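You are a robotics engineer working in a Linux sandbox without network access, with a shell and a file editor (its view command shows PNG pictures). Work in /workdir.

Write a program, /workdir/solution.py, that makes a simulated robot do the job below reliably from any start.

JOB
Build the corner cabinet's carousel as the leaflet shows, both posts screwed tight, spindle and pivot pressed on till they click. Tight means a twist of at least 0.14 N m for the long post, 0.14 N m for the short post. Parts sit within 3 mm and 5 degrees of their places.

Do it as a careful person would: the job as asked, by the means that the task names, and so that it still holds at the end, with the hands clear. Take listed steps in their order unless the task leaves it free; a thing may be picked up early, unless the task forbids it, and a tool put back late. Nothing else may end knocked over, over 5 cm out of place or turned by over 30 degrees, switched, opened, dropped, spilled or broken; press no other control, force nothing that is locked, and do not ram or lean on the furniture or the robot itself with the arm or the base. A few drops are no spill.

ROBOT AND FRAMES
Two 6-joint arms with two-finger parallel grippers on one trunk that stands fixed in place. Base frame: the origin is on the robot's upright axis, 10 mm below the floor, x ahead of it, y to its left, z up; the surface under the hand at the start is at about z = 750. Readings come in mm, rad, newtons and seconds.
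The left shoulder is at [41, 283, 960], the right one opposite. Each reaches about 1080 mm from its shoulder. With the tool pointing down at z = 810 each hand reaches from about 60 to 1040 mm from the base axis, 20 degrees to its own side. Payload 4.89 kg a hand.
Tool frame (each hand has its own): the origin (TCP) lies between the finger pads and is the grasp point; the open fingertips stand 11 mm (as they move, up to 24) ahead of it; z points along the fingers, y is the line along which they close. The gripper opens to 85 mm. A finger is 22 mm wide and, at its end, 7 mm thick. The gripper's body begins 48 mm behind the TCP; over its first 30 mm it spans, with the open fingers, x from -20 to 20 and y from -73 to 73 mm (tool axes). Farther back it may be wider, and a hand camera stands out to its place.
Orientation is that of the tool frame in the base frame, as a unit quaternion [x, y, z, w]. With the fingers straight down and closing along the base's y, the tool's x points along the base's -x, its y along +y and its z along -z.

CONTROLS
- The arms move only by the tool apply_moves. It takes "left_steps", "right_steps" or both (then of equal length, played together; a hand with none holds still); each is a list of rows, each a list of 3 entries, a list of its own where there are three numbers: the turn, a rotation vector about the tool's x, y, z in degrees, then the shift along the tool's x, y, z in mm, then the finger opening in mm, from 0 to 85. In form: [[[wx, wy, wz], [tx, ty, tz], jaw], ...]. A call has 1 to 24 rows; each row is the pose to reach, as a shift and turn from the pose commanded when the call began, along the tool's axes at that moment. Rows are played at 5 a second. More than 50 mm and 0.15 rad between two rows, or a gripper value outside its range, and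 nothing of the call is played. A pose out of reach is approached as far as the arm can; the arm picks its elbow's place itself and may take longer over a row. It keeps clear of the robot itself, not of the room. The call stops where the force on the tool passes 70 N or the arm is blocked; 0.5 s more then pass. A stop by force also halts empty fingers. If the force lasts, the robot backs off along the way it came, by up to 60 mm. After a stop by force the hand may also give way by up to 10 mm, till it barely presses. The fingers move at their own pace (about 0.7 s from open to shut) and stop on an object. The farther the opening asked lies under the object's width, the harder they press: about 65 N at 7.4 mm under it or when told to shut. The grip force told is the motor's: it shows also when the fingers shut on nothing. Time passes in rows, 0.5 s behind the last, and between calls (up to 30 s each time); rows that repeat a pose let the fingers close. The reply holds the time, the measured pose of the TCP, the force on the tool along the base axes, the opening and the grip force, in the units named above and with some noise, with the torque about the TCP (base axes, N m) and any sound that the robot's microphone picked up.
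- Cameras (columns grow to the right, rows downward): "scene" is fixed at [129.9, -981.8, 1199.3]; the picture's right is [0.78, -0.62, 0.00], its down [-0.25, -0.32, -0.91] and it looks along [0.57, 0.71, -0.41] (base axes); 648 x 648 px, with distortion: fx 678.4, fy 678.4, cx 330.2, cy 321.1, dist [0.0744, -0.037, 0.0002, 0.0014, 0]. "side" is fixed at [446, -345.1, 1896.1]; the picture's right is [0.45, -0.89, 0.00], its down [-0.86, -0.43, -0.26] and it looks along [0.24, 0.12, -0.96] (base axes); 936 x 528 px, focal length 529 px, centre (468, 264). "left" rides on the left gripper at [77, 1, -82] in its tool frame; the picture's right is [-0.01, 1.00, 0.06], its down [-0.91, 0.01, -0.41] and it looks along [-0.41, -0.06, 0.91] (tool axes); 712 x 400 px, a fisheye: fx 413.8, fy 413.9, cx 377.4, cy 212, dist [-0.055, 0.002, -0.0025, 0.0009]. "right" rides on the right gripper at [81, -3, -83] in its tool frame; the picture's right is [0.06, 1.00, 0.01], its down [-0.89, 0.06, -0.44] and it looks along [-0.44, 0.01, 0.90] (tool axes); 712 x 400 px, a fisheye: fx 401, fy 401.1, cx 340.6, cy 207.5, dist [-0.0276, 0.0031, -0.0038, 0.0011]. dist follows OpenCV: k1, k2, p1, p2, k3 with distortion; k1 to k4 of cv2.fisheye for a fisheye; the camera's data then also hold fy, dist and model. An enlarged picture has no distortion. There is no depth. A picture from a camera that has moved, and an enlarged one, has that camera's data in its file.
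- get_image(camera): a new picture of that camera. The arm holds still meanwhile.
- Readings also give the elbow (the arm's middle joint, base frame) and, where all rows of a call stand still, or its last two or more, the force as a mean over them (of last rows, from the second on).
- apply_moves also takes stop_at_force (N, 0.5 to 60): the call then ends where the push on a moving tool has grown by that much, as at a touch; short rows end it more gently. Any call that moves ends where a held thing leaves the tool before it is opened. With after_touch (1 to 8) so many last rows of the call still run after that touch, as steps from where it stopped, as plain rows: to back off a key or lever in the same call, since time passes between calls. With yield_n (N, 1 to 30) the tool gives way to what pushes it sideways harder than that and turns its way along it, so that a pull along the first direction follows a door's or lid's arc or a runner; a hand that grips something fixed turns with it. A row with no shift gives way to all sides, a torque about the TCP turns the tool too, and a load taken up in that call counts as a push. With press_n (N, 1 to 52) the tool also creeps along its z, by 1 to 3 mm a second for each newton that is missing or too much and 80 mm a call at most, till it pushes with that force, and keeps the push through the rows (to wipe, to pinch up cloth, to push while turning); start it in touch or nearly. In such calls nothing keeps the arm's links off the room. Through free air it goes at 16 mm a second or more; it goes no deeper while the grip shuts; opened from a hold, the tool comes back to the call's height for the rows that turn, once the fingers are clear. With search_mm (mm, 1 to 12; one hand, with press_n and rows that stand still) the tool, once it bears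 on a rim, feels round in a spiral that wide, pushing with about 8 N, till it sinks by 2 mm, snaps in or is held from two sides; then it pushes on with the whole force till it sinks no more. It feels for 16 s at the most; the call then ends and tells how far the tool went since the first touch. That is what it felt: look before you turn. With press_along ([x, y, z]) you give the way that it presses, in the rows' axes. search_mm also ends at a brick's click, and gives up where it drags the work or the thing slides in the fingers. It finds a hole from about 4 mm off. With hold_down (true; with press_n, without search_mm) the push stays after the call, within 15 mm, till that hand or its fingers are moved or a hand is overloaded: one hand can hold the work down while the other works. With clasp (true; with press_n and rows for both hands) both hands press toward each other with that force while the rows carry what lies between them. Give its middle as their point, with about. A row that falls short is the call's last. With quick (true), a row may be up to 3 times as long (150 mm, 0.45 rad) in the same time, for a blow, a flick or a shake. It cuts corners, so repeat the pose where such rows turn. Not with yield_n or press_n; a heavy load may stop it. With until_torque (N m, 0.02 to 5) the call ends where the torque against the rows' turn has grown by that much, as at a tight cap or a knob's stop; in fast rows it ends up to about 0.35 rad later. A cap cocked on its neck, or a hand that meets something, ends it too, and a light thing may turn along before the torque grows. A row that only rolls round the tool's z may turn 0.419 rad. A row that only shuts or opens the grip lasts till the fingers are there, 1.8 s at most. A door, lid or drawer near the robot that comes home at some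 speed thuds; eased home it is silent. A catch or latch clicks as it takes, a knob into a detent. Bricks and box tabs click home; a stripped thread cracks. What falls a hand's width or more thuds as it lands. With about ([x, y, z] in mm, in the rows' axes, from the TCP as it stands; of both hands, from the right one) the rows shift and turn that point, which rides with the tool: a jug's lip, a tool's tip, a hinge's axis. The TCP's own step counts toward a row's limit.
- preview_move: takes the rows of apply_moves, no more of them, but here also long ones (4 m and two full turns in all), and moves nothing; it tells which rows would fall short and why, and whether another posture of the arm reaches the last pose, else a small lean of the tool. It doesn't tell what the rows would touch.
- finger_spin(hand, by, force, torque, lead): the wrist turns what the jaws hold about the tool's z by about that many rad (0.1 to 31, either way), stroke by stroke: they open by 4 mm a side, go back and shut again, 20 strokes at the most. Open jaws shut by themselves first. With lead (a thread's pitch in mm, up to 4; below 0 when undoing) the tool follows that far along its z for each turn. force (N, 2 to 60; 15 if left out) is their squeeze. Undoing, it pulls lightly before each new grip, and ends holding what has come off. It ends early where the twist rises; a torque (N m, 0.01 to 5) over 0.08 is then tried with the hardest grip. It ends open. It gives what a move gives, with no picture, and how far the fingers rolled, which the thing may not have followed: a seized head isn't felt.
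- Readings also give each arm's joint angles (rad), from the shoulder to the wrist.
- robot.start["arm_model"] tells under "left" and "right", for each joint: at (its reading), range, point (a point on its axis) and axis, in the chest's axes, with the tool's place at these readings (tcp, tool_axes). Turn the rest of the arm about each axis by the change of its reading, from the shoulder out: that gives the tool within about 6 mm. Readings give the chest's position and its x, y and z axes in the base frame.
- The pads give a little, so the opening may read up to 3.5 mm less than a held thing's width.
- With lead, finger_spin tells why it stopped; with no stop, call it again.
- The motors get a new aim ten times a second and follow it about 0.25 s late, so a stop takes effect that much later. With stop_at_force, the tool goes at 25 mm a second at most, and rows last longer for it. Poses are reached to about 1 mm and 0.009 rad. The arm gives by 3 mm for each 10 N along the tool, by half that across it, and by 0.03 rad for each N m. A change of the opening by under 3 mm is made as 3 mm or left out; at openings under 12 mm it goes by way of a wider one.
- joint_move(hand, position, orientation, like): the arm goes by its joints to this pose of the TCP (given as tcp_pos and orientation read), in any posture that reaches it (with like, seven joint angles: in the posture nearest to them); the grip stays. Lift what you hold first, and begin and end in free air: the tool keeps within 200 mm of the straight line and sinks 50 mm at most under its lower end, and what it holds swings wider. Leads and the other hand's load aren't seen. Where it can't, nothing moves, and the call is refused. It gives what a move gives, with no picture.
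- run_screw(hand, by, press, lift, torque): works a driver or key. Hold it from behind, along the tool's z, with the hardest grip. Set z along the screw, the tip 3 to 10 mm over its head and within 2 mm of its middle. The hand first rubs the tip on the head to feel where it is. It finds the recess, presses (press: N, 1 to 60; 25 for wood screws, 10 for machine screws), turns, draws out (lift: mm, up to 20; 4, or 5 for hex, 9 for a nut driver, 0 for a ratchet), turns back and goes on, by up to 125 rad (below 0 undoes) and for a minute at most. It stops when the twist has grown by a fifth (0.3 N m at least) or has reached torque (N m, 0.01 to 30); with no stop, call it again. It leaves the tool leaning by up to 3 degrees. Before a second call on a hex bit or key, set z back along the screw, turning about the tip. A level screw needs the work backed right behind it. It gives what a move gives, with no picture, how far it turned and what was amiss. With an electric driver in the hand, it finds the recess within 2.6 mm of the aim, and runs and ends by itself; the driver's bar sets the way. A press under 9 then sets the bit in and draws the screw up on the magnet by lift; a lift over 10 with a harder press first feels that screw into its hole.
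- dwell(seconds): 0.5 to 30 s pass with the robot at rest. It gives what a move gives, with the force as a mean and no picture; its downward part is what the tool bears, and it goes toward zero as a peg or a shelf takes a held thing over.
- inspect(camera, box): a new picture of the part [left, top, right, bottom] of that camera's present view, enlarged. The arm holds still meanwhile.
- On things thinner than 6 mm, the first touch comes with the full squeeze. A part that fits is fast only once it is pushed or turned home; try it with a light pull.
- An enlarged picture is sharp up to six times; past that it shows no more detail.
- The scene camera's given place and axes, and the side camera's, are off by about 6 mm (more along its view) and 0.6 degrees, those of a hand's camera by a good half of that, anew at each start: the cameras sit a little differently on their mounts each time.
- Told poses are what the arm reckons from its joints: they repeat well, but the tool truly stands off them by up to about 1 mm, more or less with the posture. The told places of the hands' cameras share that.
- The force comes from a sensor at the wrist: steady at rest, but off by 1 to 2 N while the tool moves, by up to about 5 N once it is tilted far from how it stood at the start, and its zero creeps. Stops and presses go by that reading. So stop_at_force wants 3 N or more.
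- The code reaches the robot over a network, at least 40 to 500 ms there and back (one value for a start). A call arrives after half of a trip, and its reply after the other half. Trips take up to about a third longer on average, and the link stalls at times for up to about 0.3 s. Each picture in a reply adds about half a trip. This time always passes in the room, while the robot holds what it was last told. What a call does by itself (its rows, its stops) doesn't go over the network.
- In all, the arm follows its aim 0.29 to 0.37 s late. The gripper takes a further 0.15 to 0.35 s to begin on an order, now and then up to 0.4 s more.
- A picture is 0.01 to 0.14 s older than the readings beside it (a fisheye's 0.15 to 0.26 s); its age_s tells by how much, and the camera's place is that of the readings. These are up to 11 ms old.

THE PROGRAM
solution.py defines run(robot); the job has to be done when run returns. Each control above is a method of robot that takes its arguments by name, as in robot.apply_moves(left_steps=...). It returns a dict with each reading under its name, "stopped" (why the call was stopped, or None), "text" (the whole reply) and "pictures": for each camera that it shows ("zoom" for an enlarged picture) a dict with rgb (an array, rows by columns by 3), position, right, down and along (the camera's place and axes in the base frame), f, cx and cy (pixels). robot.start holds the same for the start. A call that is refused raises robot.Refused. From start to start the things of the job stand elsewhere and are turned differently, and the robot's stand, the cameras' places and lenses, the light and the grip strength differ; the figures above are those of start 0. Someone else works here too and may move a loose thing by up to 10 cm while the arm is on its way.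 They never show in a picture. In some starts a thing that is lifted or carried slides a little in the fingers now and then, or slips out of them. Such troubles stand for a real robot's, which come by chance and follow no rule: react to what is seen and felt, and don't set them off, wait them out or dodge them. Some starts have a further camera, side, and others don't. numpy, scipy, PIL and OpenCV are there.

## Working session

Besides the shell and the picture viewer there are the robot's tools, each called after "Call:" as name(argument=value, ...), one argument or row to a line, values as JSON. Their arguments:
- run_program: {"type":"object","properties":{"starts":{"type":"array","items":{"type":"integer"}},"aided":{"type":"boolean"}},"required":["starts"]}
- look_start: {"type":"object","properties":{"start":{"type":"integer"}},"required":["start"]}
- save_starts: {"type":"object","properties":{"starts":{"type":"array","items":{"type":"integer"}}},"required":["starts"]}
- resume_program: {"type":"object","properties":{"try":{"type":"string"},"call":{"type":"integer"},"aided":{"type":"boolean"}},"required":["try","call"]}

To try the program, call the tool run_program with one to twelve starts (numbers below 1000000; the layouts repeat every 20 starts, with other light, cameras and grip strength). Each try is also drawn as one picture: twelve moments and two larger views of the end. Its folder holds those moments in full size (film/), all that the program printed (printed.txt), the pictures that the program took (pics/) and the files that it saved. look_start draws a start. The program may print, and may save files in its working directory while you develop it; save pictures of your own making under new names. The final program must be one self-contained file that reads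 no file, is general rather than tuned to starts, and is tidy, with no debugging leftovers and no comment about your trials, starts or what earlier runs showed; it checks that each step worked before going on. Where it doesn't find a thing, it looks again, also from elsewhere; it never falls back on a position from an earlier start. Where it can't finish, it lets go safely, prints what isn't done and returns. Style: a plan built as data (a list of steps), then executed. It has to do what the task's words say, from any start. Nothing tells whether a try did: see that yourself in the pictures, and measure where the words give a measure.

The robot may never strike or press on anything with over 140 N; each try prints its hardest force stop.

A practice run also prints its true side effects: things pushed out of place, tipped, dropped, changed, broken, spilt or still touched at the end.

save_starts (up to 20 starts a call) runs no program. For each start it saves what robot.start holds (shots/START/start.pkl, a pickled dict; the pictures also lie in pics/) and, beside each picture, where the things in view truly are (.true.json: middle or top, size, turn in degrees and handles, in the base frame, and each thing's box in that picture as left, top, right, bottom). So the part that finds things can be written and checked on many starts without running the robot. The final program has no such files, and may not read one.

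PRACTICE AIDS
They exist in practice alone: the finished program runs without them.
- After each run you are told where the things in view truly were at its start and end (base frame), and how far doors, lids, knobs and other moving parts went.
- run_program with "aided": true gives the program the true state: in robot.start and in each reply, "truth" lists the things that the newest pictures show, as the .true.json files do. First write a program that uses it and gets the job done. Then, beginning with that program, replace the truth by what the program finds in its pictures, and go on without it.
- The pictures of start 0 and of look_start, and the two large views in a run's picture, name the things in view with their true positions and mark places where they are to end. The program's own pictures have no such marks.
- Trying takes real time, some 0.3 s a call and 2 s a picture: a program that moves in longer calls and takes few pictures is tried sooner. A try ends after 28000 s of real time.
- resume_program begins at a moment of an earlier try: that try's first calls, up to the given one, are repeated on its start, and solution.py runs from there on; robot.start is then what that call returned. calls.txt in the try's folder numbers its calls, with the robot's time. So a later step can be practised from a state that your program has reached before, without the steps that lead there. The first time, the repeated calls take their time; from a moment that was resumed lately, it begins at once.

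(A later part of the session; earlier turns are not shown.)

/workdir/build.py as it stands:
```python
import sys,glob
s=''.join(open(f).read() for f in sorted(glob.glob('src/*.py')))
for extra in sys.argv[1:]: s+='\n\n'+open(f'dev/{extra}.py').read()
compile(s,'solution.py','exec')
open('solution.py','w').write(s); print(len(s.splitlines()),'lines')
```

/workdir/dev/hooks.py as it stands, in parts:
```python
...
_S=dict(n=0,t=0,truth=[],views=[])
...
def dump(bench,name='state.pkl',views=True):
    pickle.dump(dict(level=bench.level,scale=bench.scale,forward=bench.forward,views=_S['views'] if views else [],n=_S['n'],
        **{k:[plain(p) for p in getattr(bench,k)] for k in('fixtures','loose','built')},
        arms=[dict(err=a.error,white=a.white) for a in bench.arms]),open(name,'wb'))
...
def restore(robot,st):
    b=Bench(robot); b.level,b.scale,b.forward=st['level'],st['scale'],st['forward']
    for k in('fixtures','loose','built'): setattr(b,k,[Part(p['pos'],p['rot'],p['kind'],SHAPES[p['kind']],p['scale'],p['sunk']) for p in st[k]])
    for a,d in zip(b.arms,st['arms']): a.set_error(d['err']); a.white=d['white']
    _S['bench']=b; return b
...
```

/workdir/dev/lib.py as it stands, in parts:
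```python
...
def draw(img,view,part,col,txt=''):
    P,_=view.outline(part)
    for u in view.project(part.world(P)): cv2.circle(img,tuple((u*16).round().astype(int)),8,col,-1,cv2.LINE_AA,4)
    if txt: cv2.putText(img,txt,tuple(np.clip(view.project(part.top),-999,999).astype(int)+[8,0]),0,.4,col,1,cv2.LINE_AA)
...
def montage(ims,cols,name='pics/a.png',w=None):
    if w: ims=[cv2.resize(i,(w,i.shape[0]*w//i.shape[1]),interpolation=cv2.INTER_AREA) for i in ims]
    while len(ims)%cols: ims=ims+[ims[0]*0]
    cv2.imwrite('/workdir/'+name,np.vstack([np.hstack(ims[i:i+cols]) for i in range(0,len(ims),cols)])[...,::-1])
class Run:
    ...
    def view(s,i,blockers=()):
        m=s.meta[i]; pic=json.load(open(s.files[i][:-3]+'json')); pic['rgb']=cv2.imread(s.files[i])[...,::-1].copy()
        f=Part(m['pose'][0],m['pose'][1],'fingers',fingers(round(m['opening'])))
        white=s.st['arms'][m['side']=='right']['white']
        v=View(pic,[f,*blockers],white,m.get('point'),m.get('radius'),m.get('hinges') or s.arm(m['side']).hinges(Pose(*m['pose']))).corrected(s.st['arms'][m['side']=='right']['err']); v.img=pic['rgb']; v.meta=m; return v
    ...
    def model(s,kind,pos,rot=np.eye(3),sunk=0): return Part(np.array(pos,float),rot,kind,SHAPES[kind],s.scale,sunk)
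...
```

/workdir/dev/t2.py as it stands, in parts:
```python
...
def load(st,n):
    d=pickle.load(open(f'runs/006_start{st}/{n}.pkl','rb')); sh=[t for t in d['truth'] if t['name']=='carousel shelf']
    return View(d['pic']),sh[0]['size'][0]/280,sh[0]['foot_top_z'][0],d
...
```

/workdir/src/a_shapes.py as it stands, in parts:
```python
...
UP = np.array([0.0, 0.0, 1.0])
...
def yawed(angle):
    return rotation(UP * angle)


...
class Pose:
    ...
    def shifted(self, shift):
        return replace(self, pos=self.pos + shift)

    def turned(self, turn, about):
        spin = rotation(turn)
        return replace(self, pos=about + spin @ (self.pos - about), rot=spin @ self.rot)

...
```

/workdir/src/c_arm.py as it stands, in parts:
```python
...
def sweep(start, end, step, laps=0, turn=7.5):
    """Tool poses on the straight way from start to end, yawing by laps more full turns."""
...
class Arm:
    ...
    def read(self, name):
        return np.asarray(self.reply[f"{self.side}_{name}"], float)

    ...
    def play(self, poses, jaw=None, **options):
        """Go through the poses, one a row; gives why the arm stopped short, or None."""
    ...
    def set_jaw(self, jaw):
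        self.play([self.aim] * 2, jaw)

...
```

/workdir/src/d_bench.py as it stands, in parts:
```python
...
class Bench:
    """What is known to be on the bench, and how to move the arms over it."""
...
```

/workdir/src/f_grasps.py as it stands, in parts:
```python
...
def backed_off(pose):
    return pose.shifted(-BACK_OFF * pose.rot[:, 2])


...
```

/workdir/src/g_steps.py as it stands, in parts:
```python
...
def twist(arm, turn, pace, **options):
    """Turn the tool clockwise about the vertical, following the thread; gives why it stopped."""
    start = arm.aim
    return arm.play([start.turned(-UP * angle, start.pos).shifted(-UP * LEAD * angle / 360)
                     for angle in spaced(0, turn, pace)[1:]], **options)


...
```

```bash
cd /workdir && cat > dev/t11.py <<'E'
exec(open('/workdir/dev/lib.py').read())
r=Run('010_start7'); print(r.level,r.scale,r.st['arms'])
idx={m['n']:i for i,m in enumerate(r.meta)}
ims=[]
for n in (73,75,76):
    v=r.view(idx[n]); t=[t for t in v.meta['truth'] if t['name']=='carousel base'][0]; print(t)
    p=r.model('base',(461.6,-168.9,736.3),yawed(t['yaw']))
    g=v.img.astype(np.float32); g=np.clip(128+5*(cv2.GaussianBlur(g,(0,0),1)-cv2.GaussianBlur(g,(0,0),12)),0,255).astype(np.uint8)
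    draw(g,v,p,(255,0,255)); ims.append(g)
montage(ims[:2],2)
E
python3 dev/t11.py
```

```text
736.6482177776563 0.9937353037454756 [{'err': array([-2.35,  2.21, -0.7 ,  0.26, -0.43,  0.58, -0.33,  0.21]), 'white': 0.06386909633874893}, {'err': array([-0.56,  1.16,  1.86,  0.01, -0.06,  0.3 , -0.06, -0.03]), 'white': 0.24771377444267273}]
{'name': 'carousel base', 'centre': [462.0, -170.0, 760.0], 'size': [199.0, 199.0, 46.0], 'yaw': -76.0, 'tilt': 0, 'foot_top_z': [737.0, 782.0]}
{'name': 'carousel base', 'centre': [462.0, -170.0, 760.0], 'size': [199.0, 199.0, 46.0], 'yaw': -76.0, 'tilt': 0, 'foot_top_z': [737.0, 782.0]}
{'name': 'carousel base', 'centre': [462.0, -170.0, 760.0], 'size': [199.0, 199.0, 46.0], 'yaw': -76.0, 'tilt': 0, 'foot_top_z': [737.0, 782.0]}
```

View /workdir/pics/a.png

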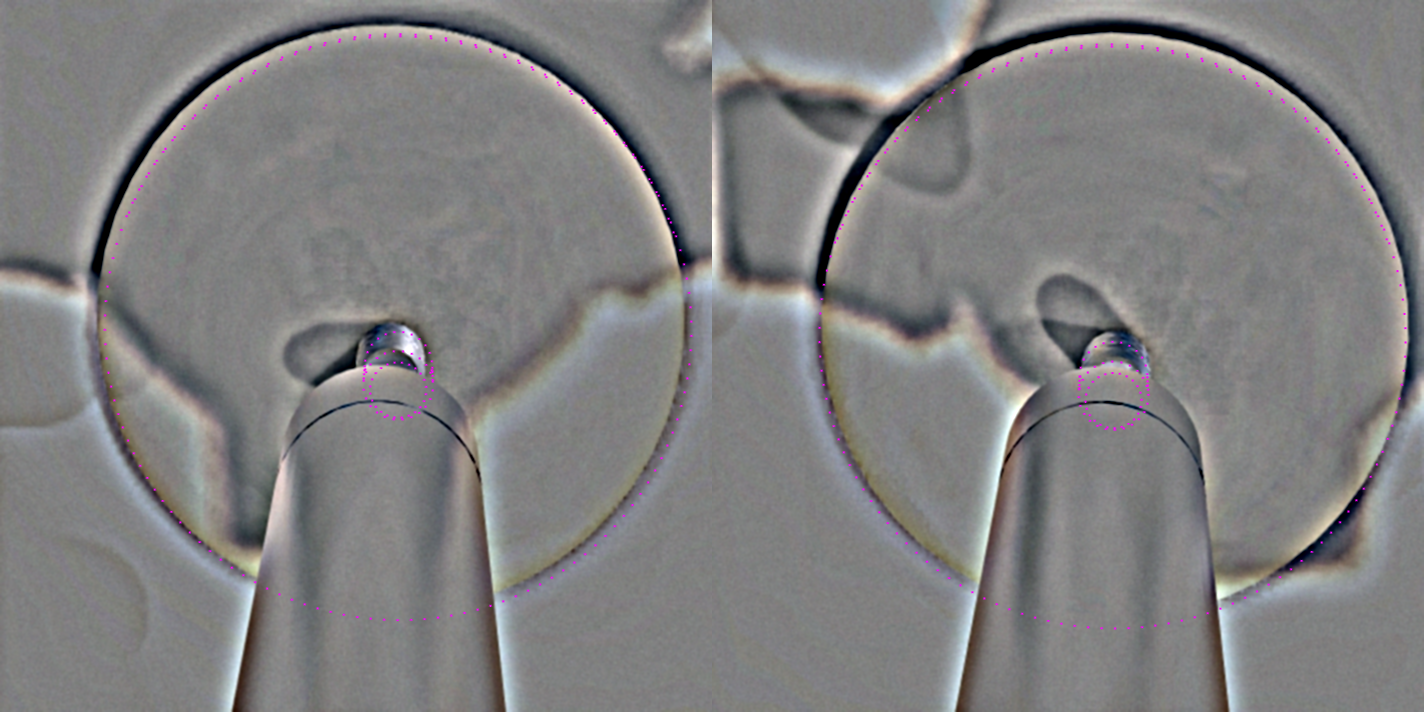

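```bash
cd /workdir && cp runs/010_start7/state_0.pkl dev/s10_0.pkl && cat > dev/e8.py <<'E'
def run(robot):
    b=restore(robot,pickle.load(open('/workdir/dev/s10_0.pkl','rb'))); arm=b.arms[0]
    arm.set_jaw(0)
    arm.play(sweep(arm.aim,arm.aim.shifted(-UP*10),2))
    for i in range(30):
        s=twist(arm,4,2)
        if s or abs(arm.read('ft_torque')[2])>2.0 or 'crack' in arm.reply['text']: break
    arm.play([arm.aim.turned(UP*4,arm.aim.pos)]); arm.play(sweep(arm.aim,arm.aim.shifted(UP*9),3))
    arm.set_jaw(40); arm.play([backed_off(arm.aim)])
E
python3 build.py hooks e8
```

```text
1589 lines
```

Call:
resume_program(
  try="010_start7",
  call=110,
  aided=true,
)

```text
start 7: the program crashed; ended at 294 s after 0 calls; force stops 0; side effects: the hand isn't clear of carousel post1; picture: runs/011_start7/film.png
truly, at the start (base frame, mm): carousel base middle [462.0, -170.0, 760.0], turned -76.0 degrees; thrust bearing middle [711.0, 92.0, 764.0], turned 159.0 degrees; carousel shelf middle [484.0, 157.0, 757.0], turned -172.0 degrees; shelf divider middle [780.0, -70.0, 767.0], turned -173.0 degrees; shelf divider middle [776.0, -33.0, 767.0], turned -173.0 degrees; shelf divider middle [772.0, 5.0, 767.0], turned -173.0 degrees; shelf divider middle [767.0, 42.0, 767.0], turned -173.0 degrees; lock ring middle [781.0, 131.0, 765.0], turned -166.0 degrees; spacer sleeve middle [707.0, 219.0, 790.0], turned 78.0 degrees; thrust bearing middle [721.0, -443.0, 764.0], turned -159.0 degrees; carousel shelf middle [458.0, -566.0, 757.0], turned -136.0 degrees; shelf divider middle [738.0, -260.0, 767.0], turned -172.0 degrees; shelf divider middle [743.0, -297.0, 767.0], turned -172.0 degrees; shelf divider middle [748.0, -335.0, 767.0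], turned -172.0 degrees; shelf divider middle [753.0, -372.0, 767.0], turned -172.0 degrees; lock ring middle [793.0, -431.0, 765.0], turned 6.0 degrees
truly, at the end (base frame, mm): carousel base middle [463.0, -168.0, 760.0], turned -76.0 degrees; thrust bearing middle [711.0, 92.0, 764.0], turned 159.0 degrees; carousel shelf middle [484.0, 157.0, 757.0], turned -172.0 degrees; shelf divider middle [780.0, -70.0, 767.0], turned -173.0 degrees; shelf divider middle [776.0, -33.0, 767.0], turned -173.0 degrees; shelf divider middle [772.0, 5.0, 767.0], turned -173.0 degrees; shelf divider middle [767.0, 42.0, 767.0], turned -173.0 degrees; lock ring middle [781.0, 131.0, 765.0], turned -166.0 degrees; spacer sleeve middle [707.0, 219.0, 790.0], turned 78.0 degrees; thrust bearing middle [721.0, -443.0, 764.0], turned -159.0 degrees; carousel shelf middle [458.0, -566.0, 757.0], turned -136.0 degrees; shelf divider middle [738.0, -260.0, 767.0], turned -172.0 degrees; shelf divider middle [743.0, -297.0, 767.0], turned -172.0 degrees; shelf divider middle [748.0, -335.0, 767.0], turned -172.0 degrees; shelf divider middle [753.0, -372.0, 767.0], turned -172.0 degrees; lock ring middle [793.0, -431.0, 765.0], turned 6.0 degrees
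Traceback (most recent call last):
  File "solution.py", line 1582, in run
    b=restore(robot,pickle.load(open('/workdir/dev/s10_0.pkl','rb'))); arm=b.arms[0]
  File "solution.py", line 1570, in restore
    b=Bench(robot); b.level,b.scale,b.forward=st['level'],st['scale'],st['forward']
  File "solution.py", line 778, in __init__
    self.arms = [Arm(robot, "left"), Arm(robot, "right")]
                 ~~~^^^^^^^^^^^^^^^
  File "solution.py", line 627, in __init__
    self.lens = robot.start["pictures"][side]
                ~~~~~~~~~~~~~~~~~~~~~~~^^^^^^
KeyError: 'left'
```

```bash
cd /workdir && python3 - <<'E'
s=open('dev/hooks.py').read()
s=s.replace("""    b=Bench(robot); b.level,b.scale""","""    class R: start=st.get('start') or pickle.load(open('/workdir/shots/7/start.pkl','rb'))
    b=Bench(R); _S['start']=R.start; _S['n']=st['n']
    for a in b.arms: a.robot=robot; a.reply=robot.start; a.aim=a.pose; a.jaw=a.opening
    b.level,b.scale""")
s=s.replace("n=_S['n'],\n","n=_S['n'],start=_S.get('start'),\n")
s=s.replace("""def run(robot):
    try: _run""","""def run(robot):
    _S['start']={**robot.start,'pictures':{k:{**v,'rgb':np.zeros(v['rgb'].shape[:2]+(0,))} for k,v in robot.start['pictures'].items()}}
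    try: _run""")
open('dev/hooks.py','w').write(s)
E
python3 build.py hooks e8
```

```text
1593 lines
```

Call:
resume_program(
  try="010_start7",
  call=110,
  aided=true,
)

```text
start 7: the program ran to its end; ended at 341 s after 36 calls; force stops 0; side effects: the hand isn't clear of carousel post1; picture: runs/012_start7/film.png
truly, at the start (base frame, mm): carousel base middle [462.0, -170.0, 760.0], turned -76.0 degrees; thrust bearing middle [711.0, 92.0, 764.0], turned 159.0 degrees; carousel shelf middle [484.0, 157.0, 757.0], turned -172.0 degrees; shelf divider middle [780.0, -70.0, 767.0], turned -173.0 degrees; shelf divider middle [776.0, -33.0, 767.0], turned -173.0 degrees; shelf divider middle [772.0, 5.0, 767.0], turned -173.0 degrees; shelf divider middle [767.0, 42.0, 767.0], turned -173.0 degrees; lock ring middle [781.0, 131.0, 765.0], turned -166.0 degrees; spacer sleeve middle [707.0, 219.0, 790.0], turned 78.0 degrees; thrust bearing middle [721.0, -443.0, 764.0], turned -159.0 degrees; carousel shelf middle [458.0, -566.0, 757.0], turned -136.0 degrees; shelf divider middle [738.0, -260.0, 767.0], turned -172.0 degrees; shelf divider middle [743.0, -297.0, 767.0], turned -172.0 degrees; shelf divider middle [748.0, -335.0, 767.0], turned -172.0 degrees; shelf divider middle [753.0, -372.0, 767.0], turned -172.0 degrees; lock ring middle [793.0, -431.0, 765.0], turned 6.0 degrees
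truly, at the end (base frame, mm): carousel base middle [462.0, -169.0, 760.0], turned -81.0 degrees; thrust bearing middle [711.0, 92.0, 764.0], turned 159.0 degrees; carousel shelf middle [484.0, 157.0, 757.0], turned -172.0 degrees; shelf divider middle [780.0, -70.0, 767.0], turned -173.0 degrees; shelf divider middle [776.0, -33.0, 767.0], turned -173.0 degrees; shelf divider middle [772.0, 5.0, 767.0], turned -173.0 degrees; shelf divider middle [767.0, 42.0, 767.0], turned -173.0 degrees; lock ring middle [781.0, 131.0, 765.0], turned -166.0 degrees; spacer sleeve middle [707.0, 219.0, 790.0], turned 78.0 degrees; thrust bearing middle [721.0, -443.0, 764.0], turned -159.0 degrees; carousel shelf middle [458.0, -566.0, 757.0], turned -136.0 degrees; shelf divider middle [738.0, -260.0, 767.0], turned -172.0 degrees; shelf divider middle [743.0, -297.0, 767.0], turned -172.0 degrees; shelf divider middle [748.0, -335.0, 767.0], turned -172.0 degrees; shelf divider middle [753.0, -372.0, 767.0], turned -172.0 degrees; lock ring middle [793.0, -431.0, 765.0], turned 6.0 degrees
```

```bash
cd /workdir && cut -c1-200 runs/012*/log.txt
```

```text
[62 295]   l 2  [ 461.52 -168.76  927.54] [-21.3  -0.1  -0.1] F [0.4 0.1 0.2] T [ 0.03  0.08 -0.04] o 24.5 69.9  
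[63 297]   l 5  [ 461.62 -168.96  927.54] [-21.2  -0.2   0. ] F [-2.   3.2 21.1] T [ 0.23  0.28 -0.02] o 24.5 69.4  
[64 298]   l 2  [ 461.62 -168.96  927.44] [-24.6  -0.2   0. ] F [-2.6  3.3 21.3] T [0.19 0.21 0.11] o 24.5 69.9  
[65 300]   l 2  [ 461.62 -168.96  927.44] [-28.7  -0.2  -0. ] F [-2.9  3.4 20.7] T [0.18 0.18 0.13] o 24.5 69.7  
[66 301]   l 2  [ 461.62 -168.96  927.44] [-32.8  -0.2  -0.1] F [-2.5  3.2 20.8] T [0.22 0.25 0.17] o 24.5 69.2  
[67 302]   l 2  [ 461.62 -168.86  927.44] [-36.8  -0.2  -0.1] F [-2.6  3.2 21.4] T [0.2  0.21 0.16] o 24.5 69.1  
[68 303]   l 2  [ 461.72 -168.96  927.44] [-39.8  -0.   -0.2] F [-2.8  3.1 20.5] T [0.06 0.15 0.7 ] o 24.7 69.2  
[69 304]   l 2  [ 462.02 -169.36  927.33] [-43.7   0.3  -0.1] F [-0.2  1.  20.3] T [0.02 0.25 0.55] o 24.7 69.4  
[70 306]   l 2  [ 462.32 -169.86  927.03] [-48.2   0.1   0.1] F [-0.9  1.5 20.6] T [0.06 0.16 0.45] o 24.7 69.5  
[71 307]   l 2  [ 462.42 -169.96  926.74] [-52.1   0.3  -0.3] F [-1.3 -1.5 20. ] T [ 0.08 -0.03  0.44] o 24.5 69.7  
[72 308]   l 2  [ 462.32 -169.96  926.54] [-56.    0.3  -0.1] F [-0.7 -1.6 17. ] T [0.05 0.05 0.65] o 24.5 69.7  
[73 309]   l 2  [ 462.22 -170.06  926.33] [-59.5   0.4  -0.1] F [-1.5 -1.4 17.8] T [0.07 0.05 0.9 ] o 24.5 69.4  
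[74 310]   l 2  [ 462.12 -170.16  926.13] [-63.8   0.5  -0. ] F [-1.3 -0.9 17.9] T [0.03 0.11 0.71] o 24.7 70.3  
[75 312]   l 2  [ 462.02 -169.86  925.84] [-68.    0.3  -0.1] F [-1.6 -0.8 17.4] T [ 0.08 -0.01  0.58] o 24.7 69.6  
[76 313]   l 2  [ 461.72 -169.56  925.73] [-72.2   0.4   0. ] F [-1.3 -0.9 16. ] T [0.13 0.03 0.45] o 24.7 69.4  
[77 314]   l 2  [ 461.82 -169.66  925.64] [-76.2   0.1  -0.2] F [-1.9  1.6 16.7] T [0.05 0.1  0.52] o 24.5 69.9  
[78 315]   l 2  [ 461.72 -169.56  925.44] [-79.5   0.3  -0. ] F [-3.  -0.8 15.9] T [0.02 0.25 0.73] o 24.5 69.4  
[79 316]   l 2  [ 461.82 -169.46  925.24] [-83.4   0.2  -0.1] F [-0.9 -1.9 16.5] T [0.1  0.1  0.91] o 24.5 69.5  
[80 318]   l 2  [ 461.82 -169.26  925.03] [-87.7   0.2   0.1] F [-2.4  2.8 16.4] T [0.01 0.01 0.64] o 24.7 70.3  
[81 319]   l 2  [ 461.82 -169.26  924.93] [-91.9   0.1   0.1] F [-1.2  2.4 14.4] T [-0.01  0.03  0.58] o 24.7 69.6  
[82 320]   l 2  [ 461.92 -168.96  924.64] [-96.5  -0.2  -0.1] F [-1.7  1.8 15.2] T [0.16 0.17 0.27] o 24.7 70.2  
[83 322]   l 2  [ 461.82 -169.36  924.54] [-100.     0.1   -0. ] F [-1.5  1.3 14.8] T [0.08 0.26 0.6 ] o 24.5 69.4  
[84 323]   l 2  [ 462.02 -169.56  924.34] [-103.4   -0.    -0. ] F [-1.5  1.9 14.8] T [-0.02  0.31  0.81] o 24.5 70.3  
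[85 324]   l 2  [ 462.12 -169.26  924.24] [-107.2    0.3    0. ] F [ 0.3  0.7 14.2] T [-0.1   0.27  0.96] o 24.5 70.2  
[86 325]   l 2  [ 462.32 -169.16  924.13] [-111.9    0.1    0.2] F [-1.5  3.6 15.1] T [0.08 0.13 0.68] o 24.7 68.9  
[87 326]   l 2  [ 462.52 -168.66  924.13] [-115.9   -0.1    0.2] F [ 0.6  3.9 15.7] T [0.09 0.16 0.59] o 24.7 69.6  
[88 328]   l 2  [ 462.62 -168.26  923.73] [-120.3   -0.1   -0.1] F [-0.3  4.4 12.9] T [0.06 0.04 0.38] o 24.7 69.7  
[89 329]   l 2  [ 462.22 -168.66  923.63] [-124.    -0.3   -0.1] F [ 1.7  1.9 12.6] T [0.11 0.2  0.58] o 24.5 69.4  
[90 330]   l 2  [ 462.12 -168.96  923.53] [-127.3   -0.1    0.1] F [ 1.6  1.6 12.4] T [0.11 0.21 0.77] o 24.5 69.1  
[91 331]   l 2  [ 462.32 -169.06  923.44] [-131.3    0.1    0.1] F [ 0.9 -0.3 12.1] T [0.02 0.16 0.82] o 24.5 69.3  
[92 332]   l 2  [ 462.02 -169.16  923.33] [-135.4   -0.1    0.2] F [ 0.7  0.6 12.4] T [-0.04  0.1   0.76] o 24.7 70.0  
[93 334]   l 2  [ 462.82 -168.56  923.33] [-139.8   -0.     0.2] F [ 1.3  3.1 12.4] T [0.03 0.04 0.62] o 24.7 69.6  
[94 335]   l 1  [ 462.72 -168.56  923.33] [-137.5   -0.     0.2] F [ 1.5  3.  12.7] T [ 0.15  0.14 -0.17] o 24.7 70.1  
[95 337]   l 3  [ 461.72 -168.66  926.93] [-137.1   -0.     0.2] F [ 0.   0.1 -1.4] T [ 0.   -0.02  0.01] o 24.7 69.6  
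[96 340]   l 2  [ 461.62 -168.66  926.83] [-137.1   -0.     0.2] F [0.2 0.  0.2] T [0.02 0.03 0.  ] o 40.3 0.1  
[97 341]   l 1  [ 461.32 -168.46  966.13] [-137.1   -0.     0.2] F [0.2 0.  0.1] T [0. 0. 0.] o 40.3 0.1  
```

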